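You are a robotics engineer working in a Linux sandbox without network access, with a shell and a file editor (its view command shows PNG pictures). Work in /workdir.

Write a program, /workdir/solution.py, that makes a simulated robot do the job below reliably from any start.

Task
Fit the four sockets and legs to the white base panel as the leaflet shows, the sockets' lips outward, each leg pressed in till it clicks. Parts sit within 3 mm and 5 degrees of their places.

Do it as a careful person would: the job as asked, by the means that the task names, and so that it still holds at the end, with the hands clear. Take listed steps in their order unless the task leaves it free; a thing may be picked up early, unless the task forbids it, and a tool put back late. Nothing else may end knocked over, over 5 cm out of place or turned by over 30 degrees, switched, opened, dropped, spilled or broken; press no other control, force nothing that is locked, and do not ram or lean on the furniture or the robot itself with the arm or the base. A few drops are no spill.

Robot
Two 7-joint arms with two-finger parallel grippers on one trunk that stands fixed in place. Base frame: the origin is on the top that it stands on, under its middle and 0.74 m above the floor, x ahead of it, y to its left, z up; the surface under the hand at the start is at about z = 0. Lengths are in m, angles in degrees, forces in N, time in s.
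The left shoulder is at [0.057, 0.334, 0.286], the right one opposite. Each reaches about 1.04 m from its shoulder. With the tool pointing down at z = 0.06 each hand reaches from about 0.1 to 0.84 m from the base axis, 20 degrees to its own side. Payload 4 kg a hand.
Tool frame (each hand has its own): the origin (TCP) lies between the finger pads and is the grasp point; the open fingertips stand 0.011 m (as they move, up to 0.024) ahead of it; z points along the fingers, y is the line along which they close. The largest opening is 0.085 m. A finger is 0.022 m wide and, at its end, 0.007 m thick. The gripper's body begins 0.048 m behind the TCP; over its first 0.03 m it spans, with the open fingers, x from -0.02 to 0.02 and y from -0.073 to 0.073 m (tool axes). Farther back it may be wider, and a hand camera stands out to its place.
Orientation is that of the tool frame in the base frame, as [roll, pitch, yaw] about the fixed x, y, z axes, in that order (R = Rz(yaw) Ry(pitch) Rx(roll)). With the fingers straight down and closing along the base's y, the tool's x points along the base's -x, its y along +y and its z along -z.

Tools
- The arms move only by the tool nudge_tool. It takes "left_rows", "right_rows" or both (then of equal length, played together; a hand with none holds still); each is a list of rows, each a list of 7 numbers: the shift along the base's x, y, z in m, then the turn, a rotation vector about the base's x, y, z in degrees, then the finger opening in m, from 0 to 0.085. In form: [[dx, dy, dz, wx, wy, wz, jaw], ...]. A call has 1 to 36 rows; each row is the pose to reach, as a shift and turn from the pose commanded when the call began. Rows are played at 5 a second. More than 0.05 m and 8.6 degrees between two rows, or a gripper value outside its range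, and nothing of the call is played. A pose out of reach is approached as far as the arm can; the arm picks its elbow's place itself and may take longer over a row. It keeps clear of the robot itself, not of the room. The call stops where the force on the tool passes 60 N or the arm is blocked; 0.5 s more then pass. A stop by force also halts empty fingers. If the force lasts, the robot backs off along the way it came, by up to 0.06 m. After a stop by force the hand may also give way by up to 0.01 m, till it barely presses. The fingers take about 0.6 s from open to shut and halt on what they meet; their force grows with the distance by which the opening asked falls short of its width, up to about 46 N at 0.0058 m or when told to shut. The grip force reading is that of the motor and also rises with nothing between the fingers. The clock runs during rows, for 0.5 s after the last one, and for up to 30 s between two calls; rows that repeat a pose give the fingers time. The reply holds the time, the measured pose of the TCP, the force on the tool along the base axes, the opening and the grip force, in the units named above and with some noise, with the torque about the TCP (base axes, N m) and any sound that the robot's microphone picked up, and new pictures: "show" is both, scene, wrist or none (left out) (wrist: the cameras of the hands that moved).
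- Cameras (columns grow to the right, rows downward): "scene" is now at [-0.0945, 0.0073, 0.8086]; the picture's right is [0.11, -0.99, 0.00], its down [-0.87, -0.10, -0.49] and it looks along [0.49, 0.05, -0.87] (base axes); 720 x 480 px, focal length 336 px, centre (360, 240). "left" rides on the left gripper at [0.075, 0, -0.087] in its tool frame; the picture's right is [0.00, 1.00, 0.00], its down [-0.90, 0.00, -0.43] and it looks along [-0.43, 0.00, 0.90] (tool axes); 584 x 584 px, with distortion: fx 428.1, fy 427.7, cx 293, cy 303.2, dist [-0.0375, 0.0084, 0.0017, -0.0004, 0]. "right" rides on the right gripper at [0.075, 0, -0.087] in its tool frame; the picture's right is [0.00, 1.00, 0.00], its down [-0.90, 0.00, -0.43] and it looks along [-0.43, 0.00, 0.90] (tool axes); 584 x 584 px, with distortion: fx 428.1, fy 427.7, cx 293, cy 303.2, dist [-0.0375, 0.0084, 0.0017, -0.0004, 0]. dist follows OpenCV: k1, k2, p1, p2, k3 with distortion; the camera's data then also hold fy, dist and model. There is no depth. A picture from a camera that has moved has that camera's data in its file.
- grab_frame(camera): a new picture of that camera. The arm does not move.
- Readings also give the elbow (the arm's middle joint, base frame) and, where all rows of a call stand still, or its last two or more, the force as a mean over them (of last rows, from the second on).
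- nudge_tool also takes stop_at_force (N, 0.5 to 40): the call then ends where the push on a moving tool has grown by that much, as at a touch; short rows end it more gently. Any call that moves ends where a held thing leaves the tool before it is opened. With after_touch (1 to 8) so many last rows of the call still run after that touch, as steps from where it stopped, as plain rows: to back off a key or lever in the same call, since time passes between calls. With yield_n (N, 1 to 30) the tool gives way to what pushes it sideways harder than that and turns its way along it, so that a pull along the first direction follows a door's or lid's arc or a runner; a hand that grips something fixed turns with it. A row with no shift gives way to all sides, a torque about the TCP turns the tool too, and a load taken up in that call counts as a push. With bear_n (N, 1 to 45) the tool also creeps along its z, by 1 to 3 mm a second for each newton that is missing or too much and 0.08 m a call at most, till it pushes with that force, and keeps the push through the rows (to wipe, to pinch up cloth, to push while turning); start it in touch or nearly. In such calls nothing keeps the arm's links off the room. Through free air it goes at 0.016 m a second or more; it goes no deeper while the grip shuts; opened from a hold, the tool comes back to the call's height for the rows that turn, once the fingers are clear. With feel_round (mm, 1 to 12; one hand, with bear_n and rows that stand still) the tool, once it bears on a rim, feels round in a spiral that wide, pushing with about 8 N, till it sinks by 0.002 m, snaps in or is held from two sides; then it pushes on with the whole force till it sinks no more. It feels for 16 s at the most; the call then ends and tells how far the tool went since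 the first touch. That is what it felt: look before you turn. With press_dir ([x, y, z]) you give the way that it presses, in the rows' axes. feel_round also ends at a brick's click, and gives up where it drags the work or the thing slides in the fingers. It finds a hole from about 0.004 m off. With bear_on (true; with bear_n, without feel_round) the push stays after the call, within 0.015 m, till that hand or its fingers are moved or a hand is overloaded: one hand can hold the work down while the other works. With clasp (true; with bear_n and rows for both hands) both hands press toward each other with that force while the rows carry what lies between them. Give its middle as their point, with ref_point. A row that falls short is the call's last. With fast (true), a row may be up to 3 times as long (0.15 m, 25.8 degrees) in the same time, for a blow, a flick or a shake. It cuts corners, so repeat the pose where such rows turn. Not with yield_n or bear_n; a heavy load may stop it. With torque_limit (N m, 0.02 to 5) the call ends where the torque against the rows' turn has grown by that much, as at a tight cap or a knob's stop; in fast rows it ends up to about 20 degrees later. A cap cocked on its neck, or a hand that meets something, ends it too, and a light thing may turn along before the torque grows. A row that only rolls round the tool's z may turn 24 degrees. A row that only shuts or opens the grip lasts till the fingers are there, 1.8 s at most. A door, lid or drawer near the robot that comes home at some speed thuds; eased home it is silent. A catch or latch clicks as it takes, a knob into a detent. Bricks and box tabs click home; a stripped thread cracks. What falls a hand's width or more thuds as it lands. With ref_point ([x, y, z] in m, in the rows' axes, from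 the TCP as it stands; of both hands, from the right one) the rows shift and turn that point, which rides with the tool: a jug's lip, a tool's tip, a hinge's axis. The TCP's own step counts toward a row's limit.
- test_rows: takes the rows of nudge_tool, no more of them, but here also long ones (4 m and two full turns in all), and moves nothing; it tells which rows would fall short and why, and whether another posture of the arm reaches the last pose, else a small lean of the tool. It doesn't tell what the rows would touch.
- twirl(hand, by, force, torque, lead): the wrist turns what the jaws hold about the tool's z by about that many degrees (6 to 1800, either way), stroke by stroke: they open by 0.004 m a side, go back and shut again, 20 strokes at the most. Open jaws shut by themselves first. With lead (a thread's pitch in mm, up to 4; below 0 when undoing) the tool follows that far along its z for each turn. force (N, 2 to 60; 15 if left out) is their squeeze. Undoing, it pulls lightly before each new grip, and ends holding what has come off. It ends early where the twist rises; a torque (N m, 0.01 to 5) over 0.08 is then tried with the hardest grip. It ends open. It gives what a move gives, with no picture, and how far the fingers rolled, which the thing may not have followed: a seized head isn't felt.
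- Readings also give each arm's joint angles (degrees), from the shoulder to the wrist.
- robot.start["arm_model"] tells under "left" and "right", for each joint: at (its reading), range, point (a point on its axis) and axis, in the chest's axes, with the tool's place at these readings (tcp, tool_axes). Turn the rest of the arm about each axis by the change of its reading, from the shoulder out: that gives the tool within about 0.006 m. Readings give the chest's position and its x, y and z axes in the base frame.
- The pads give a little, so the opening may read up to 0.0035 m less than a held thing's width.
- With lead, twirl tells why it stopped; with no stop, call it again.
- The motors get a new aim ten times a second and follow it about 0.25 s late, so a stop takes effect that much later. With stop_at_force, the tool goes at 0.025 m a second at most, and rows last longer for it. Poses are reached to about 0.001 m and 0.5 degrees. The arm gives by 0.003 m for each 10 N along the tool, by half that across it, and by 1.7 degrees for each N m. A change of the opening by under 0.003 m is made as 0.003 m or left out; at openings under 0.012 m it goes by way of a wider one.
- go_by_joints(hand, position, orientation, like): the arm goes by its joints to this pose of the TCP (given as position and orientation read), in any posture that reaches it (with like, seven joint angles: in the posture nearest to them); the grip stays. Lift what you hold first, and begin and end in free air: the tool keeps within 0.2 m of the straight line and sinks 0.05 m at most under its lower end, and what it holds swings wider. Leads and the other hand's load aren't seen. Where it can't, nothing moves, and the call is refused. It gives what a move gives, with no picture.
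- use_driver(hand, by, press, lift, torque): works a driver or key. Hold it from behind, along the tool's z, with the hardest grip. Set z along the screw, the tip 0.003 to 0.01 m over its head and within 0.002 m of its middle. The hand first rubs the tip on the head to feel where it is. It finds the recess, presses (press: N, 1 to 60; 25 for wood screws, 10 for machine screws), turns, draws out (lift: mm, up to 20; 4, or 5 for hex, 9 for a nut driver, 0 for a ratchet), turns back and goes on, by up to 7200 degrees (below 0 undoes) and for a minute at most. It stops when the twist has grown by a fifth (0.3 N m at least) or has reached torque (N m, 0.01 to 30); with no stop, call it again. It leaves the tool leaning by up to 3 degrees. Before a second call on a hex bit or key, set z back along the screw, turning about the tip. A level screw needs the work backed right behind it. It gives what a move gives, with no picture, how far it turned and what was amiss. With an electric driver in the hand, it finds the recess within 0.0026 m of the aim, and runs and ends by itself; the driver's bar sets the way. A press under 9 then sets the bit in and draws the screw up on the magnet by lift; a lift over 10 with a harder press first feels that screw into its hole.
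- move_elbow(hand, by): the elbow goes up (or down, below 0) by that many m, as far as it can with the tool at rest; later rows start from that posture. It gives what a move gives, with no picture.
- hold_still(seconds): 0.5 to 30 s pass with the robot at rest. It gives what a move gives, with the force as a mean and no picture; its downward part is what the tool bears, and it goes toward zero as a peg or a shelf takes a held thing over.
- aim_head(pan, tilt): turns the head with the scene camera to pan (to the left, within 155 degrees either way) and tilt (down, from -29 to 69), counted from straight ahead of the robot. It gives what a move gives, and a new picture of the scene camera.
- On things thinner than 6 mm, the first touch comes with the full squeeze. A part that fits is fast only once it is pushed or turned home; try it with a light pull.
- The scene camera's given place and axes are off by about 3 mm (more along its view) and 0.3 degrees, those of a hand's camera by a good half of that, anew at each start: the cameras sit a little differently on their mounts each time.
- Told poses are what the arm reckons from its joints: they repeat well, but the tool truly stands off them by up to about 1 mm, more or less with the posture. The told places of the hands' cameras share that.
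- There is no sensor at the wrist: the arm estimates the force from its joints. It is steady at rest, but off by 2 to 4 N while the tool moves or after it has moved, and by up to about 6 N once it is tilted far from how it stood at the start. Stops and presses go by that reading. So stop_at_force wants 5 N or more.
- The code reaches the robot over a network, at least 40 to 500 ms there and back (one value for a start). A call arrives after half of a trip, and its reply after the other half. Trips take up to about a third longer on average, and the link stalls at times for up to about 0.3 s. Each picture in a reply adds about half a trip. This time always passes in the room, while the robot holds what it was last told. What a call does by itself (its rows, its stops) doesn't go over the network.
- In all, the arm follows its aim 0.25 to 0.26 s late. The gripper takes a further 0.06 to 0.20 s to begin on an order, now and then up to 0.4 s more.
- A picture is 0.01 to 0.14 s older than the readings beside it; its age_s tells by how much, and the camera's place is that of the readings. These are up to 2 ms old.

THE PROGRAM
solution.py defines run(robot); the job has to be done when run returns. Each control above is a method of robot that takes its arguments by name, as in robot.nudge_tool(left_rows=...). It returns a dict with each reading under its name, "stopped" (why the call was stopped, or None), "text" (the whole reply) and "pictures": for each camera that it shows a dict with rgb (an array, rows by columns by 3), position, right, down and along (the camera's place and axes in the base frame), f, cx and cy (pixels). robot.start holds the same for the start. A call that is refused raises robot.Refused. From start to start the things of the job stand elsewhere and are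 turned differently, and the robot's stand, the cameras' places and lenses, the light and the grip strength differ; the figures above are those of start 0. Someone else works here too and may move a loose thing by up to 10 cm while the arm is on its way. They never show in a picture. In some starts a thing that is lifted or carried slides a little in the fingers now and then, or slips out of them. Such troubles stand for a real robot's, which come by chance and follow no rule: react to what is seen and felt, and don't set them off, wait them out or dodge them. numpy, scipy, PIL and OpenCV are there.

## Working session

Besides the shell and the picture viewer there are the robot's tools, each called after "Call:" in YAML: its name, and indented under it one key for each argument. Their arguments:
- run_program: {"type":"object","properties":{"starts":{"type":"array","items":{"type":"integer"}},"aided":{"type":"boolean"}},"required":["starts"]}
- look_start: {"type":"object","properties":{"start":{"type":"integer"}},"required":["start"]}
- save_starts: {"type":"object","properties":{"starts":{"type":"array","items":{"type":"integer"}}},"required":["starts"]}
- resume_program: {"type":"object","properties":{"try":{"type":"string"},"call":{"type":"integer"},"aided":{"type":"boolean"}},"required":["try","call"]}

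Start 0 reads:
clock: 0.0
left_position: [0.4644, 0.2815, 0.346]
left_orientation: [-180.0, 0.0, -180.0]
left_ft_force: [0.0, 0.0, -0.1]
left_torque: [-0.01, 0.0, 0.01]
left_finger_gap: 0.0851
left_grip_force: 0.0
left_joint angles: [-37.8, 26.6, -70.1, 82.7, 24.9, 87.8, 148.8]
left_elbow: [0.1991, 0.4499, 0.6651]
right_position: [0.496, -0.2225, 0.2821]
right_orientation: [180.0, 0.1, -180.0]
right_ft_force: [0.1, 0.0, 0.0]
right_torque: [0.01, 0.0, -0.01]
right_finger_gap: 0.0851
right_grip_force: 0.0
right_joint angles: [-23.9, 33.7, -64.1, 84.4, 30.4, 80.7, 138.9]
right_elbow: [0.2651, -0.4311, 0.639]
chest position: [-0.0002, 0.0001, 0.2859]
chest axes: [[1.0, -0.0004, 0.0], [0.0004, 1.0, 0.0], [0.0, 0.0, 1.0]]
head pan, tilt: [6.4, 60.6]
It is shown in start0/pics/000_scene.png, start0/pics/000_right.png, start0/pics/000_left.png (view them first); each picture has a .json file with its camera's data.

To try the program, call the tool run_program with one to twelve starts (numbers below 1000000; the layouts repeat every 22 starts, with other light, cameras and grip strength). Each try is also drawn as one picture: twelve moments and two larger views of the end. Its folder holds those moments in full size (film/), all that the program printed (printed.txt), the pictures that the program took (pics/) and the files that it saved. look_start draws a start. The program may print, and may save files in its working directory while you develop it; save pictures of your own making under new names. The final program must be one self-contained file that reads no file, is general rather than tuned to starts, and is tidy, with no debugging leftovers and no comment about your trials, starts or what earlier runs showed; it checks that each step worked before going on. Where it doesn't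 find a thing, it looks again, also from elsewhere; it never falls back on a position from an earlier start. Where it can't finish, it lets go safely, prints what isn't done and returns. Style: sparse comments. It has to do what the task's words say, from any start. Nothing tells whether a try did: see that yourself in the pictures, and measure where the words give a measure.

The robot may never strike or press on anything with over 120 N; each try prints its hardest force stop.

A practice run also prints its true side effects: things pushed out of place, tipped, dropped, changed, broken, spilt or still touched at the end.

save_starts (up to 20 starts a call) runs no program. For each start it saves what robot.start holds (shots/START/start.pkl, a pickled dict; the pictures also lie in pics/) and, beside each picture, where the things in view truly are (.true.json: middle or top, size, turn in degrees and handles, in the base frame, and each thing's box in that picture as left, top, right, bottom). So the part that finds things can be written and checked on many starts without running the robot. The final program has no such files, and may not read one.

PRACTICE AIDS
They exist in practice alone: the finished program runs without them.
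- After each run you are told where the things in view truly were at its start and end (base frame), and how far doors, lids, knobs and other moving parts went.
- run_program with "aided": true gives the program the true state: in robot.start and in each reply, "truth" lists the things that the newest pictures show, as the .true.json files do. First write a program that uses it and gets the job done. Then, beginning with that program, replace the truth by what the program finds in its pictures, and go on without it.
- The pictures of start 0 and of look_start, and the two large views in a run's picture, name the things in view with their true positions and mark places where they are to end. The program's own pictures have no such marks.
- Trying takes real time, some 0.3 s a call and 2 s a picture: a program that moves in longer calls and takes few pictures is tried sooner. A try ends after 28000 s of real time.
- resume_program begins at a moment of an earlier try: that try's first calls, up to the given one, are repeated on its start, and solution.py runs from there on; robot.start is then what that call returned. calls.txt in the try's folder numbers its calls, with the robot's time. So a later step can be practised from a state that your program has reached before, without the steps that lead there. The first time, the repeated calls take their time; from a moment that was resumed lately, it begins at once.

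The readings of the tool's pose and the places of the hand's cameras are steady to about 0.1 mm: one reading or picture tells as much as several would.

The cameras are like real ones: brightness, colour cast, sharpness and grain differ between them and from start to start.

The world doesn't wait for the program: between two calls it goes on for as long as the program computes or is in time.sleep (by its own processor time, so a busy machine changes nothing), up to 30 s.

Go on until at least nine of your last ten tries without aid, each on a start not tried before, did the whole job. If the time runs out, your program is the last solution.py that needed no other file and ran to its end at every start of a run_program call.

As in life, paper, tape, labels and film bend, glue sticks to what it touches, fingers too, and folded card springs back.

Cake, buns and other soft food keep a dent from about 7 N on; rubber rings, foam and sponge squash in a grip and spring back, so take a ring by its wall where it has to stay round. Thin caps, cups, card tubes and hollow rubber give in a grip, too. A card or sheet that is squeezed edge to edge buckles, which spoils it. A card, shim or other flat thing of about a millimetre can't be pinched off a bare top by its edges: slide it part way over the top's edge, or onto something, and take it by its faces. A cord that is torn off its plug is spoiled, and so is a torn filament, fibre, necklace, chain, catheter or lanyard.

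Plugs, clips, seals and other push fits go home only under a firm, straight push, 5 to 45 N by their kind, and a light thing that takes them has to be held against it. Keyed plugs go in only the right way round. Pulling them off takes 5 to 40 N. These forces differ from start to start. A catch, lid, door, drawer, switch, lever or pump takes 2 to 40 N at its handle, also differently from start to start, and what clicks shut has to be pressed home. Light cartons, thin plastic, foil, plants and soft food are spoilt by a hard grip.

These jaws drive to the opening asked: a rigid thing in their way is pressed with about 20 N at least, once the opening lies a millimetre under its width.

```bash
cd /workdir && ls -laR . | head -50 && cat start0/pics/*.json; nproc; free -g; python3 -V
```

```text
.:
total 16
drwxr-xr-x  4 agent agent 4096 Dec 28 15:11 .
drwxr-xr-x 22 root  root  4096 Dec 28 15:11 ..
drwxr-xr-x  2 agent agent 4096 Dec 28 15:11 pics
drwxr-xr-x  3 agent agent 4096 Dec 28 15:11 start0

./pics:
total 8
drwxr-xr-x 2 agent agent 4096 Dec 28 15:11 .
drwxr-xr-x 4 agent agent 4096 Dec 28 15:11 ..

./start0:
total 12
drwxr-xr-x 3 agent agent 4096 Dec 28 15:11 .
drwxr-xr-x 4 agent agent 4096 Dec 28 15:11 ..
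drwxr-xr-x 2 agent agent 4096 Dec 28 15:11 pics

./start0/pics:
total 1312
drwxr-xr-x 2 agent agent   4096 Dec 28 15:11 .
drwxr-xr-x 3 agent agent   4096 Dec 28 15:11 ..
-rw-r--r-- 1 agent agent    275 Jan  1  1970 000_left.json
-rw-r--r-- 1 agent agent 339012 Jan  1  1970 000_left.png
-rw-r--r-- 1 agent agent    276 Jan  1  1970 000_right.json
-rw-r--r-- 1 agent agent 422961 Jan  1  1970 000_right.png
-rw-r--r-- 1 agent agent    199 Jan  1  1970 000_scene.json
-rw-r--r-- 1 agent agent 556285 Jan  1  1970 000_scene.png
{"position": [0.3896, 0.2806, 0.4337], "right": [0.0015, 1.0, -0.0007], "down": [0.9027, -0.0012, 0.4303], "along": [0.4303, -0.0013, -0.9027], "f": 428.1, "cx": 293.0, "cy": 303.2, "fy": 427.7, "dist": [-0.0375, 0.0084, 0.0017, -0.0004, 0], "model": "radial", "age_s": 0.07}{"position": [0.4209, -0.222, 0.3685], "right": [0.0009, 1.0, -0.0015], "down": [0.9021, -0.0003, 0.4314], "along": [0.4314, -0.0017, -0.9021], "f": 428.1, "cx": 293.0, "cy": 303.2, "fy": 427.7, "dist": [-0.0375, 0.0084, 0.0017, -0.0004, 0], "model": "radial", "age_s": 0.073}{"position": [-0.0945, 0.0073, 0.8086], "right": [0.1107, -0.9939, 0.0], "down": [-0.8662, -0.0964, -0.4904], "along": [0.4874, 0.0543, -0.8715], "f": 335.5, "cx": 360.0, "cy": 240.0, "age_s": 0.096}2
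               total        used        free      shared  buff/cache   available
Mem:               3           0           3           0           0           3
Swap:              0           0           0
Python 3.13.15
```

View /workdir/start0/pics/000_scene.png

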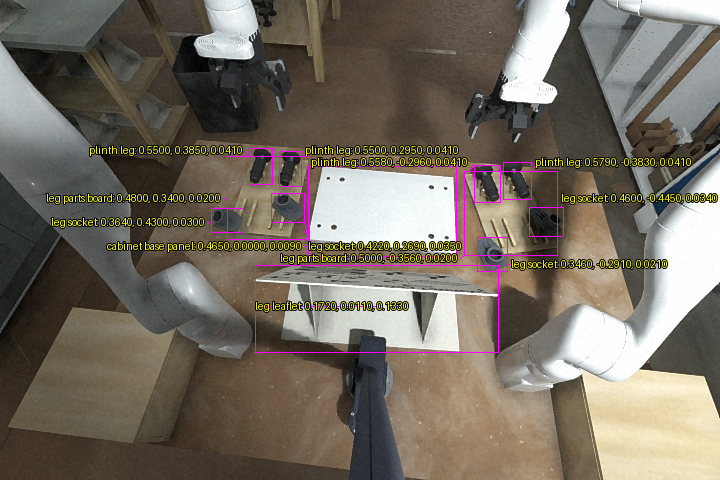

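View /workdir/start0/pics/000_right.png

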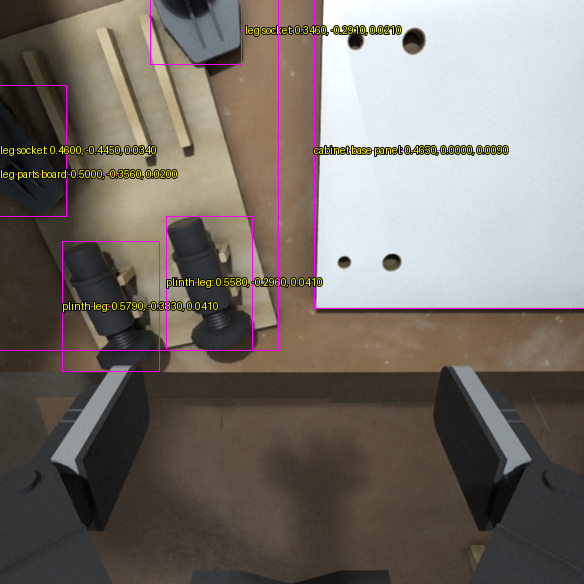

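View /workdir/start0/pics/000_left.png

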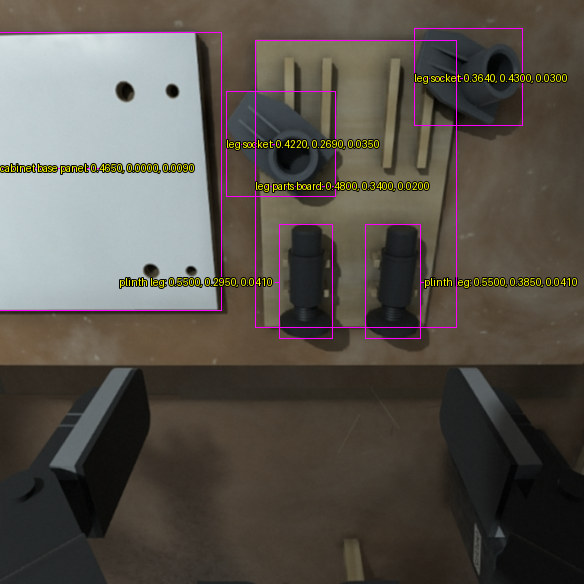

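Call:
save_starts:
  starts: [0,1,2,3,4,5,6,7,8,9,10,11,12,13,14,15,16,17,18,19]

```text
shots/0: start.pkl, pics/000_scene.true.json, pics/000_right.true.json, pics/000_left.true.json
shots/1: start.pkl, pics/000_scene.true.json, pics/000_right.true.json, pics/000_left.true.json
shots/2: start.pkl, pics/000_scene.true.json, pics/000_right.true.json, pics/000_left.true.json
shots/3: start.pkl, pics/000_scene.true.json, pics/000_right.true.json, pics/000_left.true.json
shots/4: start.pkl, pics/000_scene.true.json, pics/000_right.true.json, pics/000_left.true.json
shots/5: start.pkl, pics/000_scene.true.json, pics/000_right.true.json, pics/000_left.true.json
shots/6: start.pkl, pics/000_scene.true.json, pics/000_right.true.json, pics/000_left.true.json
shots/7: start.pkl, pics/000_scene.true.json, pics/000_right.true.json, pics/000_left.true.json
shots/8: start.pkl, pics/000_scene.true.json, pics/000_right.true.json, pics/000_left.true.json
shots/9: start.pkl, pics/000_scene.true.json, pics/000_right.true.json, pics/000_left.true.json
shots/10: start.pkl, pics/000_scene.true.json, pics/000_right.true.json, pics/000_left.true.json
shots/11: start.pkl, pics/000_scene.true.json, pics/000_right.true.json, pics/000_left.true.json
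shots/12: start.pkl, pics/000_scene.true.json, pics/000_right.true.json, pics/000_left.true.json
shots/13: start.pkl, pics/000_scene.true.json, pics/000_right.true.json, pics/000_left.true.json
shots/14: start.pkl, pics/000_scene.true.json, pics/000_right.true.json, pics/000_left.true.json
shots/15: start.pkl, pics/000_scene.true.json, pics/000_right.true.json, pics/000_left.true.json
shots/16: start.pkl, pics/000_scene.true.json, pics/000_right.true.json, pics/000_left.true.json
shots/17: start.pkl, pics/000_scene.true.json, pics/000_right.true.json, pics/000_left.true.json
shots/18: start.pkl, pics/000_scene.true.json, pics/000_right.true.json, pics/000_left.true.json
shots/19: start.pkl, pics/000_scene.true.json, pics/000_right.true.json, pics/000_left.true.json
```

```bash
cd /workdir && ls -R shots | head -40 && cat shots/0/pics/*scene.true.json; pip list 2>/dev/null
```

```text
shots:
0
1
10
11
12
13
14
15
16
17
18
19
2
3
4
5
6
7
8
9

shots/0:
pics
start.pkl

shots/0/pics:
000_left.json
000_left.png
000_left.true.json
000_right.json
000_right.png
000_right.true.json
000_scene.json
000_scene.png
000_scene.true.json

shots/1:
pics
start.pkl
{"time_s": 0.0, "things": [{"name": "cabinet base panel", "centre": [0.465, 0.0, 0.009], "size": [0.4, 0.26, 0.018], "yaw": 90.0, "tilt": 0, "foot_top_z": [0.0, 0.018], "box": [308, 166, 456, 256]}, {"name": "leg socket", "centre": [0.46, -0.445, 0.034], "size": [0.091, 0.058, 0.042], "yaw": 35.0, "tilt": 13, "foot_top_z": [0.007, 0.062], "box": [529, 207, 563, 236]}, {"name": "leg socket", "centre": [0.346, -0.291, 0.021], "size": [0.091, 0.058, 0.042], "yaw": 19.0, "tilt": 5, "foot_top_z": [-0.002, 0.045], "box": [477, 237, 507, 271]}, {"name": "leg socket", "centre": [0.422, 0.269, 0.035], "size": [0.091, 0.058, 0.042], "yaw":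 -128.0, "tilt": 0, "foot_top_z": [0.014, 0.056], "box": [271, 193, 304, 222]}, {"name": "leg socket", "centre": [0.364, 0.43, 0.03], "size": [0.091, 0.058, 0.042], "yaw": -111.0, "tilt": 26, "foot_top_z": [-0.011, 0.071], "box": [211, 208, 243, 232]}, {"name": "plinth leg", "centre": [0.579, -0.383, 0.041], "size": [0.053, 0.053, 0.105], "yaw": 103.0, "tilt": 91, "foot_top_z": [0.014, 0.069], "box": [503, 162, 531, 199]}, {"name": "plinth leg", "centre": [0.558, -0.296, 0.041], "size": [0.053, 0.053, 0.105], "yaw": 103.0, "tilt": 91, "foot_top_z": [0.014, 0.069], "box": [474, 165, 500, 202]}, {"name": "plinth leg", "centre": [0.55, 0.295, 0.041], "size": [0.053, 0.053, 0.105], "yaw": 90.0, "tilt": 91, "foot_top_z": [0.014, 0.069], "box": [279, 151, 301, 186]}, {"name": "plinth leg", "centre": [0.55, 0.385, 0.041], "size": [0.053, 0.053, 0.105], "yaw": 90.0, "tilt": 91, "foot_top_z": [0.014, 0.069], "box": [249, 148, 272, 184]}, {"name": "leg parts board", "centre": [0.5, -0.356, 0.02], "size": [0.18, 0.28, 0.04], "yaw": 103.0, "tilt": 0, "foot_top_z": [0.0, 0.04], "box": [464, 171, 557, 255]}, {"name": "leg parts board", "centre": [0.48, 0.34, 0.02], "size": [0.18, 0.28, 0.04], "yaw": 90.0, "tilt": 0, "foot_top_z": [0.0, 0.04], "box": [227, 156, 309, 239]}, {"name": "leg leaflet", "centre": [0.172, 0.011, 0.133], "size": [0.42, 0.193, 0.265], "yaw": 92.0, "tilt": 0, "foot_top_z": [0.0, 0.265], "box": [255, 265, 498, 352]}]}
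```

```bash
cd /workdir && python3 -c "
import numpy, scipy, cv2, PIL
print(numpy.__version__, scipy.__version__, cv2.__version__, PIL.__version__)
import importlib
for m in ['matplotlib','torch','sklearn','skimage','numba','mujoco']:
    try: importlib.import_module(m); print(m,'ok')
    except Exception as e: print(m,'no')
"; which gcc g++ cc; python3 - <<'E'
import json
for s in range(20):
    d=json.load(open(f'/workdir/shots/{s}/pics/000_scene.true.json'))
    print('---',s)
    for t in d['things']:
        print('  ',t['name'],t['centre'],t['size'],t['yaw'],t['tilt'],t['foot_top_z'], {k:v for k,v in t.items() if k not in ('name','centre','size','yaw','tilt','foot_top_z','box')})
E
```

```text
2.3.5 1.16.1 4.12.0 12.3.0
matplotlib no
torch no
sklearn no
skimage no
numba no
mujoco ok
--- 0
   cabinet base panel [0.465, 0.0, 0.009] [0.4, 0.26, 0.018] 90.0 0 [0.0, 0.018] {}
   leg socket [0.46, -0.445, 0.034] [0.091, 0.058, 0.042] 35.0 13 [0.007, 0.062] {}
   leg socket [0.346, -0.291, 0.021] [0.091, 0.058, 0.042] 19.0 5 [-0.002, 0.045] {}
   leg socket [0.422, 0.269, 0.035] [0.091, 0.058, 0.042] -128.0 0 [0.014, 0.056] {}
   leg socket [0.364, 0.43, 0.03] [0.091, 0.058, 0.042] -111.0 26 [-0.011, 0.071] {}
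   plinth leg [0.579, -0.383, 0.041] [0.053, 0.053, 0.105] 103.0 91 [0.014, 0.069] {}
   plinth leg [0.558, -0.296, 0.041] [0.053, 0.053, 0.105] 103.0 91 [0.014, 0.069] {}
   plinth leg [0.55, 0.295, 0.041] [0.053, 0.053, 0.105] 90.0 91 [0.014, 0.069] {}
   plinth leg [0.55, 0.385, 0.041] [0.053, 0.053, 0.105] 90.0 91 [0.014, 0.069] {}
   leg parts board [0.5, -0.356, 0.02] [0.18, 0.28, 0.04] 103.0 0 [0.0, 0.04] {}
   leg parts board [0.48, 0.34, 0.02] [0.18, 0.28, 0.04] 90.0 0 [0.0, 0.04] {}
   leg leaflet [0.172, 0.011, 0.133] [0.42, 0.193, 0.265] 92.0 0 [0.0, 0.265] {}
--- 1
   cabinet base panel [0.466, 0.005, 0.009] [0.4, 0.26, 0.018] 92.0 0 [0.0, 0.018] {}
   leg socket [0.366, -0.448, 0.031] [0.091, 0.058, 0.042] 58.0 17 [-0.005, 0.067] {}
   leg socket [0.44, -0.27, 0.03] [0.091, 0.058, 0.042] -70.0 26 [-0.011, 0.071] {}
   leg socket [0.348, 0.301, 0.03] [0.091, 0.058, 0.042] 48.0 26 [-0.011, 0.071] {}
   leg socket [0.466, 0.465, 0.021] [0.091, 0.058, 0.042] 137.0 4 [-0.002, 0.044] {}
   plinth leg [0.539, -0.408, 0.041] [0.053, 0.053, 0.105] 88.0 91 [0.014, 0.069] {}
   plinth leg [0.542, -0.318, 0.041] [0.053, 0.053, 0.105] 88.0 91 [0.014, 0.069] {}
   plinth leg [0.56, 0.287, 0.041] [0.053, 0.053, 0.105] 85.0 91 [0.014, 0.069] {}
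   plinth leg [0.569, 0.376, 0.041] [0.053, 0.053, 0.105] 85.0 91 [0.014, 0.069] {}
   leg parts board [0.495, 0.338, 0.02] [0.18, 0.28, 0.04] 85.0 0 [0.0, 0.04] {}
   leg leaflet [0.155, 0.002, 0.133] [0.42, 0.193, 0.265] 90.0 0 [0.0, 0.265] {}
   leg parts board [0.471, -0.361, 0.02] [0.18, 0.28, 0.04] 88.0 0 [0.0, 0.04] {}
--- 2
   cabinet base panel [0.479, 0.014, 0.009] [0.4, 0.26, 0.018] 84.0 0 [0.0, 0.018] {}
   leg socket [0.481, -0.497, 0.022] [0.091, 0.058, 0.042] 97.0 1 [0.0, 0.043] {}
   leg socket [0.323, -0.422, 0.024] [0.091, 0.058, 0.042] 169.0 17 [-0.013, 0.06] {}
   leg socket [0.437, 0.469, 0.021] [0.091, 0.058, 0.042] -3.0 0 [0.0, 0.042] {}
   leg socket [0.328, 0.312, 0.025] [0.091, 0.058, 0.042] -136.0 21 [-0.013, 0.064] {}
   plinth leg [0.569, -0.382, 0.041] [0.053, 0.053, 0.105] 110.0 91 [0.014, 0.069] {}
   plinth leg [0.538, -0.298, 0.041] [0.053, 0.053, 0.105] 110.0 91 [0.014, 0.069] {}
   plinth leg [0.55, 0.295, 0.041] [0.053, 0.053, 0.105] 90.0 91 [0.014, 0.069] {}
   plinth leg [0.55, 0.385, 0.041] [0.053, 0.053, 0.105] 90.0 91 [0.014, 0.069] {}
   leg parts board [0.48, 0.34, 0.02] [0.18, 0.28, 0.04] 90.0 0 [0.0, 0.04] {}
   leg parts board [0.488, -0.364, 0.02] [0.18, 0.28, 0.04] 110.0 0 [0.0, 0.04] {}
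   leg leaflet [0.18, -0.01, 0.133] [0.42, 0.193, 0.265] 87.0 0 [0.0, 0.265] {}
--- 3
   cabinet base panel [0.438, -0.025, 0.009] [0.4, 0.26, 0.018] 88.0 0 [0.0, 0.018] {}
   leg socket [0.561, -0.479, 0.021] [0.091, 0.058, 0.042] -16.0 0 [0.0, 0.042] {}
   leg socket [0.397, -0.295, 0.035] [0.091, 0.058, 0.042] 180.0 0 [0.014, 0.056] {}
   leg socket [0.392, 0.202, 0.025] [0.091, 0.058, 0.042] 165.0 6 [0.0, 0.05] {}
   leg socket [0.335, 0.445, 0.021] [0.091, 0.058, 0.042] 136.0 23 [-0.011, 0.053] {}
   plinth leg [0.55, -0.385, 0.041] [0.053, 0.053, 0.105] 90.0 91 [0.014, 0.069] {}
   plinth leg [0.55, -0.295, 0.041] [0.053, 0.053, 0.105] 90.0 91 [0.014, 0.069] {}
   plinth leg [0.532, 0.267, 0.041] [0.053, 0.053, 0.105] 88.0 91 [0.014, 0.069] {}
   plinth leg [0.535, 0.357, 0.041] [0.053, 0.053, 0.105] 88.0 91 [0.014, 0.069] {}
   leg parts board [0.463, 0.314, 0.02] [0.18, 0.28, 0.04] 88.0 0 [0.0, 0.04] {}
   leg parts board [0.48, -0.34, 0.02] [0.18, 0.28, 0.04] 90.0 0 [0.0, 0.04] {}
   leg leaflet [0.168, 0.007, 0.133] [0.42, 0.193, 0.265] 89.0 0 [0.0, 0.265] {}
--- 4
   cabinet base panel [0.467, 0.013, 0.009] [0.4, 0.26, 0.018] 92.0 0 [0.0, 0.018] {}
   leg socket [0.432, -0.208, 0.021] [0.091, 0.058, 0.042] 179.0 25 [-0.01, 0.053] {}
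   leg socket [0.343, -0.493, 0.021] [0.091, 0.058, 0.042] -130.0 0 [0.0, 0.042] {}
   leg socket [0.517, 0.477, 0.021] [0.091, 0.058, 0.042] 165.0 0 [0.0, 0.042] {}
   leg socket [0.405, 0.313, 0.035] [0.091, 0.058, 0.042] 106.0 0 [0.014, 0.056] {}
   plinth leg [0.524, -0.392, 0.041] [0.053, 0.053, 0.105] 91.0 91 [0.014, 0.069] {}
   plinth leg [0.523, -0.302, 0.041] [0.053, 0.053, 0.105] 91.0 91 [0.014, 0.069] {}
   plinth leg [0.569, 0.282, 0.041] [0.053, 0.053, 0.105] 90.0 91 [0.014, 0.069] {}
   plinth leg [0.569, 0.372, 0.041] [0.053, 0.053, 0.105] 90.0 91 [0.014, 0.069] {}
   leg parts board [0.454, -0.348, 0.02] [0.18, 0.28, 0.04] 91.0 0 [0.0, 0.04] {}
   leg leaflet [0.178, -0.023, 0.133] [0.42, 0.193, 0.265] 92.0 0 [0.0, 0.265] {}
   leg parts board [0.499, 0.327, 0.02] [0.18, 0.28, 0.04] 90.0 0 [0.0, 0.04] {}
--- 5
   cabinet base panel [0.472, -0.006, 0.009] [0.4, 0.26, 0.018] 89.0 0 [0.0, 0.018] {}
   leg socket [0.322, -0.407, 0.021] [0.091, 0.058, 0.042] 68.0 23 [-0.011, 0.053] {}
   leg socket [0.402, -0.325, 0.035] [0.091, 0.058, 0.042] -177.0 0 [0.014, 0.056] {}
   leg socket [0.363, 0.355, 0.033] [0.091, 0.058, 0.042] 0.0 23 [0.001, 0.065] {}
   leg socket [0.408, 0.471, 0.021] [0.091, 0.058, 0.042] -36.0 23 [-0.011, 0.053] {}
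   plinth leg [0.559, -0.407, 0.041] [0.053, 0.053, 0.105] 93.0 91 [0.014, 0.069] {}
   plinth leg [0.554, -0.317, 0.041] [0.053, 0.053, 0.105] 93.0 91 [0.014, 0.069] {}
   plinth leg [0.525, 0.276, 0.041] [0.053, 0.053, 0.105] 80.0 91 [0.014, 0.069] {}
   plinth leg [0.54, 0.365, 0.041] [0.053, 0.053, 0.105] 80.0 91 [0.014, 0.069] {}
   leg parts board [0.464, 0.332, 0.02] [0.18, 0.28, 0.04] 80.0 0 [0.0, 0.04] {}
   leg leaflet [0.178, -0.022, 0.133] [0.42, 0.193, 0.265] 95.0 0 [0.0, 0.265] {}
   leg parts board [0.487, -0.366, 0.02] [0.18, 0.28, 0.04] 93.0 0 [0.0, 0.04] {}
--- 6
   cabinet base panel [0.475, -0.017, 0.009] [0.4, 0.26, 0.018] 94.0 0 [0.0, 0.018] {}
   leg socket [0.336, -0.419, 0.023] [0.091, 0.058, 0.042] -152.0 18 [-0.013, 0.06] {}
   leg socket [0.445, -0.254, 0.025] [0.091, 0.058, 0.042] -143.0 5 [0.0, 0.05] {}
   leg socket [0.369, 0.446, 0.021] [0.091, 0.058, 0.042] 175.0 0 [0.0, 0.042] {}
   leg socket [0.637, 0.156, 0.021] [0.091, 0.058, 0.042] -49.0 23 [-0.011, 0.053] {}
   plinth leg [0.584, -0.396, 0.041] [0.053, 0.053, 0.105] 94.0 91 [0.014, 0.069] {}
   plinth leg [0.579, -0.306, 0.041] [0.053, 0.053, 0.105] 94.0 91 [0.014, 0.069] {}
   plinth leg [0.547, 0.293, 0.041] [0.053, 0.053, 0.105] 97.0 91 [0.014, 0.069] {}
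   plinth leg [0.537, 0.382, 0.041] [0.053, 0.053, 0.105] 97.0 91 [0.014, 0.069] {}
   leg parts board [0.512, -0.355, 0.02] [0.18, 0.28, 0.04] 94.0 0 [0.0, 0.04] {}
   leg parts board [0.473, 0.33, 0.02] [0.18, 0.28, 0.04] 97.0 0 [0.0, 0.04] {}
   leg leaflet [0.176, -0.01, 0.133] [0.42, 0.193, 0.265] 93.0 0 [0.0, 0.265] {}
--- 7
   cabinet base panel [0.465, 0.0, 0.009] [0.4, 0.26, 0.018] 90.0 0 [0.0, 0.018] {}
   leg socket [0.365, -0.413, 0.035] [0.091, 0.058, 0.042] -145.0 0 [0.014, 0.056] {}
   leg socket [0.376, -0.264, 0.031] [0.091, 0.058, 0.042] -65.0 19 [-0.007, 0.068] {}
   leg socket [0.329, 0.292, 0.029] [0.091, 0.058, 0.042] 84.0 46 [-0.008, 0.066] {}
   leg socket [0.534, 0.224, 0.025] [0.091, 0.058, 0.042] 5.0 6 [0.001, 0.05] {}
   plinth leg [0.553, -0.399, 0.041] [0.053, 0.053, 0.105] 88.0 91 [0.014, 0.069] {}
   plinth leg [0.556, -0.309, 0.041] [0.053, 0.053, 0.105] 88.0 91 [0.014, 0.069] {}
   plinth leg [0.55, 0.295, 0.041] [0.053, 0.053, 0.105] 90.0 91 [0.014, 0.069] {}
   plinth leg [0.55, 0.385, 0.041] [0.053, 0.053, 0.105] 90.0 91 [0.014, 0.069] {}
   leg parts board [0.48, 0.34, 0.02] [0.18, 0.28, 0.04] 90.0 0 [0.0, 0.04] {}
   leg parts board [0.485, -0.352, 0.02] [0.18, 0.28, 0.04] 88.0 0 [0.0, 0.04] {}
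   leg leaflet [0.155, -0.014, 0.133] [0.42, 0.193, 0.265] 90.0 0 [0.0, 0.265] {}
--- 8
   cabinet base panel [0.467, 0.005, 0.009] [0.4, 0.26, 0.018] 88.0 0 [0.0, 0.018] {}
   leg socket [0.43, -0.475, 0.022] [0.091, 0.058, 0.042] 87.0 1 [0.0, 0.043] {}
   leg socket [0.356, -0.249, 0.021] [0.091, 0.058, 0.042] -117.0 23 [-0.011, 0.053] {}
   leg socket [0.427, 0.49, 0.021] [0.091, 0.058, 0.042] 53.0 0 [0.0, 0.042] {}
   leg socket [0.622, 0.094, 0.021] [0.091, 0.058, 0.042] -94.0 24 [-0.011, 0.053] {}
   plinth leg [0.58, -0.397, 0.041] [0.053, 0.053, 0.105] 89.0 91 [0.014, 0.069] {}
   plinth leg [0.582, -0.307, 0.041] [0.053, 0.053, 0.105] 89.0 91 [0.014, 0.069] {}
   plinth leg [0.572, 0.291, 0.041] [0.053, 0.053, 0.105] 89.0 91 [0.014, 0.069] {}
   plinth leg [0.574, 0.381, 0.041] [0.053, 0.053, 0.105] 89.0 91 [0.014, 0.069] {}
   leg parts board [0.511, -0.351, 0.02] [0.18, 0.28, 0.04] 89.0 0 [0.0, 0.04] {}
   leg parts board [0.503, 0.337, 0.02] [0.18, 0.28, 0.04] 89.0 0 [0.0, 0.04] {}
   leg leaflet [0.172, -0.022, 0.133] [0.42, 0.193, 0.265] 86.0 0 [0.0, 0.265] {}
--- 9
   cabinet base panel [0.493, 0.02, 0.009] [0.4, 0.26, 0.018] 94.0 0 [0.0, 0.018] {}
   leg socket [0.447, -0.493, 0.021] [0.091, 0.058, 0.042] -74.0 0 [0.0, 0.042] {}
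   leg socket [0.34, -0.286, 0.03] [0.091, 0.058, 0.042] -59.0 26 [-0.011, 0.071] {}
   leg socket [0.648, 0.144, 0.021] [0.091, 0.058, 0.042] 106.0 0 [0.0, 0.042] {}
   leg socket [0.43, 0.228, 0.031] [0.091, 0.058, 0.042] -38.0 5 [0.006, 0.056] {}
   plinth leg [0.55, -0.385, 0.041] [0.053, 0.053, 0.105] 90.0 91 [0.014, 0.069] {}
   plinth leg [0.55, -0.295, 0.041] [0.053, 0.053, 0.105] 90.0 91 [0.014, 0.069] {}
   plinth leg [0.55, 0.295, 0.041] [0.053, 0.053, 0.105] 90.0 91 [0.014, 0.069] {}
   plinth leg [0.55, 0.385, 0.041] [0.053, 0.053, 0.105] 90.0 91 [0.014, 0.069] {}
   leg parts board [0.48, 0.34, 0.02] [0.18, 0.28, 0.04] 90.0 0 [0.0, 0.04] {}
   leg parts board [0.48, -0.34, 0.02] [0.18, 0.28, 0.04] 90.0 0 [0.0, 0.04] {}
   leg leaflet [0.175, -0.001, 0.133] [0.42, 0.193, 0.265] 92.0 0 [0.0, 0.265] {}
--- 10
   cabinet base panel [0.465, 0.0, 0.009] [0.4, 0.26, 0.018] 90.0 0 [0.0, 0.018] {}
   leg socket [0.413, -0.473, 0.022] [0.091, 0.058, 0.042] 86.0 1 [0.0, 0.043] {}
   leg socket [0.37, -0.248, 0.029] [0.091, 0.058, 0.042] -157.0 50 [-0.007, 0.064] {}
   leg socket [0.421, 0.248, 0.03] [0.091, 0.058, 0.042] 39.0 26 [-0.011, 0.071] {}
   leg socket [0.359, 0.422, 0.034] [0.091, 0.058, 0.042] 91.0 4 [0.009, 0.058] {}
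   plinth leg [0.555, -0.39, 0.041] [0.053, 0.053, 0.105] 91.0 91 [0.014, 0.069] {}
   plinth leg [0.554, -0.3, 0.041] [0.053, 0.053, 0.105] 91.0 91 [0.014, 0.069] {}
   plinth leg [0.55, 0.295, 0.041] [0.053, 0.053, 0.105] 90.0 91 [0.014, 0.069] {}
   plinth leg [0.55, 0.385, 0.041] [0.053, 0.053, 0.105] 90.0 91 [0.014, 0.069] {}
   leg parts board [0.48, 0.34, 0.02] [0.18, 0.28, 0.04] 90.0 0 [0.0, 0.04] {}
   leg parts board [0.485, -0.346, 0.02] [0.18, 0.28, 0.04] 91.0 0 [0.0, 0.04] {}
   leg leaflet [0.175, 0.019, 0.133] [0.42, 0.193, 0.265] 90.0 0 [0.0, 0.265] {}
--- 11
   cabinet base panel [0.454, 0.005, 0.009] [0.4, 0.26, 0.018] 88.0 0 [0.0, 0.018] {}
   leg socket [0.342, -0.477, 0.021] [0.091, 0.058, 0.042] 103.0 23 [-0.011, 0.053] {}
   leg socket [0.412, -0.284, 0.034] [0.091, 0.058, 0.042] 131.0 5 [0.008, 0.06] {}
   leg socket [0.63, 0.184, 0.021] [0.091, 0.058, 0.042] -64.0 23 [-0.011, 0.053] {}
   leg socket [0.385, 0.461, 0.021] [0.091, 0.058, 0.042] -9.0 0 [0.0, 0.042] {}
   plinth leg [0.548, -0.388, 0.041] [0.053, 0.053, 0.105] 98.0 91 [0.014, 0.069] {}
   plinth leg [0.535, -0.298, 0.041] [0.053, 0.053, 0.105] 98.0 91 [0.014, 0.069] {}
   plinth leg [0.549, 0.289, 0.041] [0.053, 0.053, 0.105] 89.0 91 [0.014, 0.069] {}
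   plinth leg [0.551, 0.379, 0.041] [0.053, 0.053, 0.105] 89.0 91 [0.014, 0.069] {}
   leg parts board [0.48, 0.336, 0.02] [0.18, 0.28, 0.04] 89.0 0 [0.0, 0.04] {}
   leg parts board [0.472, -0.353, 0.02] [0.18, 0.28, 0.04] 98.0 0 [0.0, 0.04] {}
   leg leaflet [0.184, -0.008, 0.133] [0.42, 0.193, 0.265] 94.0 0 [0.0, 0.265] {}
--- 12
   cabinet base panel [0.491, 0.03, 0.009] [0.4, 0.26, 0.018] 91.0 0 [0.0, 0.018] {}
   leg socket [0.404, -0.48, 0.021] [0.091, 0.058, 0.042] -9.0 0 [0.0, 0.042] {}
   leg socket [0.369, -0.265, 0.034] [0.091, 0.058, 0.042] 48.0 6 [0.008, 0.06] {}
   leg socket [0.555, 0.487, 0.021] [0.091, 0.058, 0.042] 153.0 0 [0.0, 0.042] {}
   leg socket [0.411, 0.398, 0.035] [0.091, 0.058, 0.042] -52.0 4 [0.01, 0.061] {}
   plinth leg [0.55, -0.385, 0.041] [0.053, 0.053, 0.105] 90.0 91 [0.014, 0.069] {}
   plinth leg [0.55, -0.295, 0.041] [0.053, 0.053, 0.105] 90.0 91 [0.014, 0.069] {}
   plinth leg [0.545, 0.294, 0.041] [0.053, 0.053, 0.105] 90.0 91 [0.014, 0.069] {}
   plinth leg [0.544, 0.384, 0.041] [0.053, 0.053, 0.105] 90.0 91 [0.014, 0.069] {}
   leg parts board [0.475, 0.338, 0.02] [0.18, 0.28, 0.04] 90.0 0 [0.0, 0.04] {}
   leg leaflet [0.163, 0.026, 0.133] [0.42, 0.193, 0.265] 91.0 0 [0.0, 0.265] {}
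   leg parts board [0.48, -0.34, 0.02] [0.18, 0.28, 0.04] 90.0 0 [0.0, 0.04] {}
--- 13
   cabinet base panel [0.474, -0.014, 0.009] [0.4, 0.26, 0.018] 95.0 0 [0.0, 0.018] {}
   leg socket [0.366, -0.482, 0.021] [0.091, 0.058, 0.042] 139.0 23 [-0.011, 0.053] {}
   leg socket [0.639, -0.148, 0.021] [0.091, 0.058, 0.042] 94.0 23 [-0.011, 0.053] {}
   leg socket [0.314, 0.294, 0.021] [0.091, 0.058, 0.042] 81.0 23 [-0.011, 0.053] {}
   leg socket [0.435, 0.253, 0.031] [0.091, 0.058, 0.042] 96.0 16 [-0.004, 0.065] {}
   plinth leg [0.56, -0.398, 0.041] [0.053, 0.053, 0.105] 95.0 91 [0.014, 0.069] {}
   plinth leg [0.553, -0.309, 0.041] [0.053, 0.053, 0.105] 95.0 91 [0.014, 0.069] {}
   plinth leg [0.55, 0.295, 0.041] [0.053, 0.053, 0.105] 90.0 91 [0.014, 0.069] {}
   plinth leg [0.55, 0.385, 0.041] [0.053, 0.053, 0.105] 90.0 91 [0.014, 0.069] {}
   leg parts board [0.48, 0.34, 0.02] [0.18, 0.28, 0.04] 90.0 0 [0.0, 0.04] {}
   leg leaflet [0.163, -0.028, 0.133] [0.42, 0.193, 0.265] 92.0 0 [0.0, 0.265] {}
   leg parts board [0.487, -0.359, 0.02] [0.18, 0.28, 0.04] 95.0 0 [0.0, 0.04] {}
--- 14
   cabinet base panel [0.467, -0.006, 0.009] [0.4, 0.26, 0.018] 99.0 0 [0.0, 0.018] {}
   leg socket [0.318, -0.473, 0.021] [0.091, 0.058, 0.042] -9.0 23 [-0.011, 0.053] {}
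   leg socket [0.65, -0.082, 0.021] [0.091, 0.058, 0.042] -110.0 23 [-0.011, 0.053] {}
   leg socket [0.47, 0.237, 0.033] [0.091, 0.058, 0.042] 135.0 5 [0.007, 0.058] {}
   leg socket [0.397, 0.439, 0.021] [0.091, 0.058, 0.042] 25.0 23 [-0.011, 0.053] {}
   plinth leg [0.531, -0.408, 0.041] [0.053, 0.053, 0.105] 87.0 91 [0.014, 0.069] {}
   plinth leg [0.536, -0.318, 0.041] [0.053, 0.053, 0.105] 87.0 91 [0.014, 0.069] {}
   plinth leg [0.576, 0.307, 0.041] [0.053, 0.053, 0.105] 101.0 91 [0.014, 0.069] {}
   plinth leg [0.559, 0.396, 0.041] [0.053, 0.053, 0.105] 101.0 91 [0.014, 0.069] {}
   leg parts board [0.499, 0.338, 0.02] [0.18, 0.28, 0.04] 101.0 0 [0.0, 0.04] {}
   leg leaflet [0.175, -0.004, 0.133] [0.42, 0.193, 0.265] 94.0 0 [0.0, 0.265] {}
   leg parts board [0.463, -0.359, 0.02] [0.18, 0.28, 0.04] 87.0 0 [0.0, 0.04] {}
--- 15
   cabinet base panel [0.444, -0.025, 0.009] [0.4, 0.26, 0.018] 89.0 0 [0.0, 0.018] {}
   leg socket [0.372, -0.409, 0.035] [0.091, 0.058, 0.042] 179.0 0 [0.014, 0.056] {}
   leg socket [0.39, -0.243, 0.026] [0.091, 0.058, 0.042] 147.0 5 [0.001, 0.052] {}
   leg socket [0.384, 0.191, 0.027] [0.091, 0.058, 0.042] -131.0 5 [0.001, 0.053] {}
   leg socket [0.399, 0.403, 0.03] [0.091, 0.058, 0.042] -37.0 26 [-0.011, 0.071] {}
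   plinth leg [0.524, -0.411, 0.041] [0.053, 0.053, 0.105] 89.0 91 [0.014, 0.069] {}
   plinth leg [0.525, -0.321, 0.041] [0.053, 0.053, 0.105] 89.0 91 [0.014, 0.069] {}
   plinth leg [0.532, 0.269, 0.041] [0.053, 0.053, 0.105] 89.0 91 [0.014, 0.069] {}
   plinth leg [0.533, 0.359, 0.041] [0.053, 0.053, 0.105] 89.0 91 [0.014, 0.069] {}
   leg parts board [0.455, -0.365, 0.02] [0.18, 0.28, 0.04] 89.0 0 [0.0, 0.04] {}
   leg parts board [0.462, 0.315, 0.02] [0.18, 0.28, 0.04] 89.0 0 [0.0, 0.04] {}
   leg leaflet [0.181, 0.022, 0.133] [0.42, 0.193, 0.265] 89.0 0 [0.0, 0.265] {}
--- 16
   cabinet base panel [0.574, -0.019, 0.009] [0.4, 0.26, 0.018] 89.0 0 [0.0, 0.018] {}
   leg socket [0.592, -0.518, 0.021] [0.091, 0.058, 0.042] -49.0 0 [0.0, 0.042] {}
   leg socket [0.483, -0.396, 0.035] [0.091, 0.058, 0.042] -136.0 0 [0.014, 0.056] {}
   leg socket [0.542, 0.21, 0.025] [0.091, 0.058, 0.042] 153.0 5 [0.0, 0.051] {}
   leg socket [0.431, 0.273, 0.021] [0.091, 0.058, 0.042] -93.0 2 [-0.001, 0.043] {}
   plinth leg [0.613, -0.422, 0.041] [0.053, 0.053, 0.105] 79.0 91 [0.014, 0.069] {}
   plinth leg [0.63, -0.333, 0.041] [0.053, 0.053, 0.105] 79.0 91 [0.014, 0.069] {}
   plinth leg [0.665, 0.275, 0.041] [0.053, 0.053, 0.105] 89.0 91 [0.014, 0.069] {}
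   plinth leg [0.666, 0.365, 0.041] [0.053, 0.053, 0.105] 89.0 91 [0.014, 0.069] {}
   leg leaflet [0.247, -0.017, 0.133] [0.42, 0.193, 0.265] 100.0 0 [0.0, 0.265] {}
   leg parts board [0.553, -0.365, 0.02] [0.18, 0.28, 0.04] 79.0 0 [0.0, 0.04] {}
   leg parts board [0.596, 0.321, 0.02] [0.18, 0.28, 0.04] 89.0 0 [0.0, 0.04] {}
--- 17
   cabinet base panel [0.485, -0.006, 0.009] [0.4, 0.26, 0.018] 91.0 0 [0.0, 0.018] {}
   leg socket [0.297, -0.448, 0.021] [0.091, 0.058, 0.042] 101.0 2 [-0.001, 0.043] {}
   leg socket [0.355, -0.273, 0.025] [0.091, 0.058, 0.042] 140.0 19 [-0.012, 0.062] {}
   leg socket [0.481, 0.491, 0.021] [0.091, 0.058, 0.042] 88.0 0 [0.0, 0.042] {}
   leg socket [0.465, 0.223, 0.021] [0.091, 0.058, 0.042] 3.0 23 [-0.011, 0.053] {}
   plinth leg [0.532, -0.412, 0.041] [0.053, 0.053, 0.105] 92.0 91 [0.014, 0.069] {}
   plinth leg [0.528, -0.322, 0.041] [0.053, 0.053, 0.105] 92.0 91 [0.014, 0.069] {}
   plinth leg [0.55, 0.295, 0.041] [0.053, 0.053, 0.105] 90.0 91 [0.014, 0.069] {}
   plinth leg [0.55, 0.385, 0.041] [0.053, 0.053, 0.105] 90.0 91 [0.014, 0.069] {}
   leg parts board [0.48, 0.34, 0.02] [0.18, 0.28, 0.04] 90.0 0 [0.0, 0.04] {}
   leg parts board [0.46, -0.37, 0.02] [0.18, 0.28, 0.04] 92.0 0 [0.0, 0.04] {}
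   leg leaflet [0.165, 0.026, 0.133] [0.42, 0.193, 0.265] 91.0 0 [0.0, 0.265] {}
--- 18
   cabinet base panel [0.465, 0.0, 0.009] [0.4, 0.26, 0.018] 90.0 0 [0.0, 0.018] {}
   leg socket [0.331, -0.428, 0.021] [0.091, 0.058, 0.042] -72.0 23 [-0.011, 0.053] {}
   leg socket [0.333, -0.278, 0.021] [0.091, 0.058, 0.042] 92.0 23 [-0.011, 0.053] {}
   leg socket [0.356, 0.241, 0.021] [0.091, 0.058, 0.042] 175.0 7 [-0.003, 0.046] {}
   leg socket [0.304, 0.369, 0.021] [0.091, 0.058, 0.042] -115.0 2 [-0.001, 0.043] {}
   plinth leg [0.568, -0.403, 0.041] [0.053, 0.053, 0.105] 89.0 91 [0.014, 0.069] {}
   plinth leg [0.57, -0.313, 0.041] [0.053, 0.053, 0.105] 89.0 91 [0.014, 0.069] {}
   plinth leg [0.55, 0.295, 0.041] [0.053, 0.053, 0.105] 90.0 91 [0.014, 0.069] {}
   plinth leg [0.55, 0.385, 0.041] [0.053, 0.053, 0.105] 90.0 91 [0.014, 0.069] {}
   leg parts board [0.48, 0.34, 0.02] [0.18, 0.28, 0.04] 90.0 0 [0.0, 0.04] {}
   leg parts board [0.499, -0.357, 0.02] [0.18, 0.28, 0.04] 89.0 0 [0.0, 0.04] {}
   leg leaflet [0.177, -0.012, 0.133] [0.42, 0.193, 0.265] 93.0 0 [0.0, 0.265] {}
--- 19
   cabinet base panel [0.474, -0.024, 0.009] [0.4, 0.26, 0.018] 94.0 0 [0.0, 0.018] {}
   leg socket [0.434, -0.359, 0.035] [0.091, 0.058, 0.042] -84.0 0 [0.014, 0.056] {}
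   leg socket [0.515, -0.244, 0.021] [0.091, 0.058, 0.042] 6.0 24 [-0.011, 0.053] {}
   leg socket [0.404, 0.21, 0.032] [0.091, 0.058, 0.042] -53.0 5 [0.006, 0.057] {}
   leg socket [0.387, 0.455, 0.021] [0.091, 0.058, 0.042] 115.0 0 [0.0, 0.042] {}
   plinth leg [0.584, -0.403, 0.041] [0.053, 0.053, 0.105] 94.0 91 [0.014, 0.069] {}
   plinth leg [0.578, -0.313, 0.041] [0.053, 0.053, 0.105] 94.0 91 [0.014, 0.069] {}
   plinth leg [0.539, 0.275, 0.041] [0.053, 0.053, 0.105] 94.0 91 [0.014, 0.069] {}
   plinth leg [0.533, 0.365, 0.041] [0.053, 0.053, 0.105] 94.0 91 [0.014, 0.069] {}
   leg parts board [0.466, 0.316, 0.02] [0.18, 0.28, 0.04] 94.0 0 [0.0, 0.04] {}
   leg parts board [0.511, -0.363, 0.02] [0.18, 0.28, 0.04] 94.0 0 [0.0, 0.04] {}
   leg leaflet [0.178, 0.009, 0.133] [0.42, 0.193, 0.265] 93.0 0 [0.0, 0.265] {}which: no gcc in (/usr/local/sbin:/usr/local/bin:/usr/sbin:/usr/bin:/sbin:/bin)
which: no g++ in (/usr/local/sbin:/usr/local/bin:/usr/sbin:/usr/bin:/sbin:/bin)
which: no cc in (/usr/local/sbin:/usr/local/bin:/usr/sbin:/usr/bin:/sbin:/bin)
```

Call:
save_starts:
  starts: [20,21,22,23,24,25]

```text
shots/20: start.pkl, pics/000_scene.true.json, pics/000_right.true.json, pics/000_left.true.json
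shots/21: start.pkl, pics/000_scene.true.json, pics/000_right.true.json, pics/000_left.true.json
shots/22: start.pkl, pics/000_scene.true.json, pics/000_right.true.json, pics/000_left.true.json
shots/23: start.pkl, pics/000_scene.true.json, pics/000_right.true.json, pics/000_left.true.json
shots/24: start.pkl, pics/000_scene.true.json, pics/000_right.true.json, pics/000_left.true.json
shots/25: start.pkl, pics/000_scene.true.json, pics/000_right.true.json, pics/000_left.true.json
```

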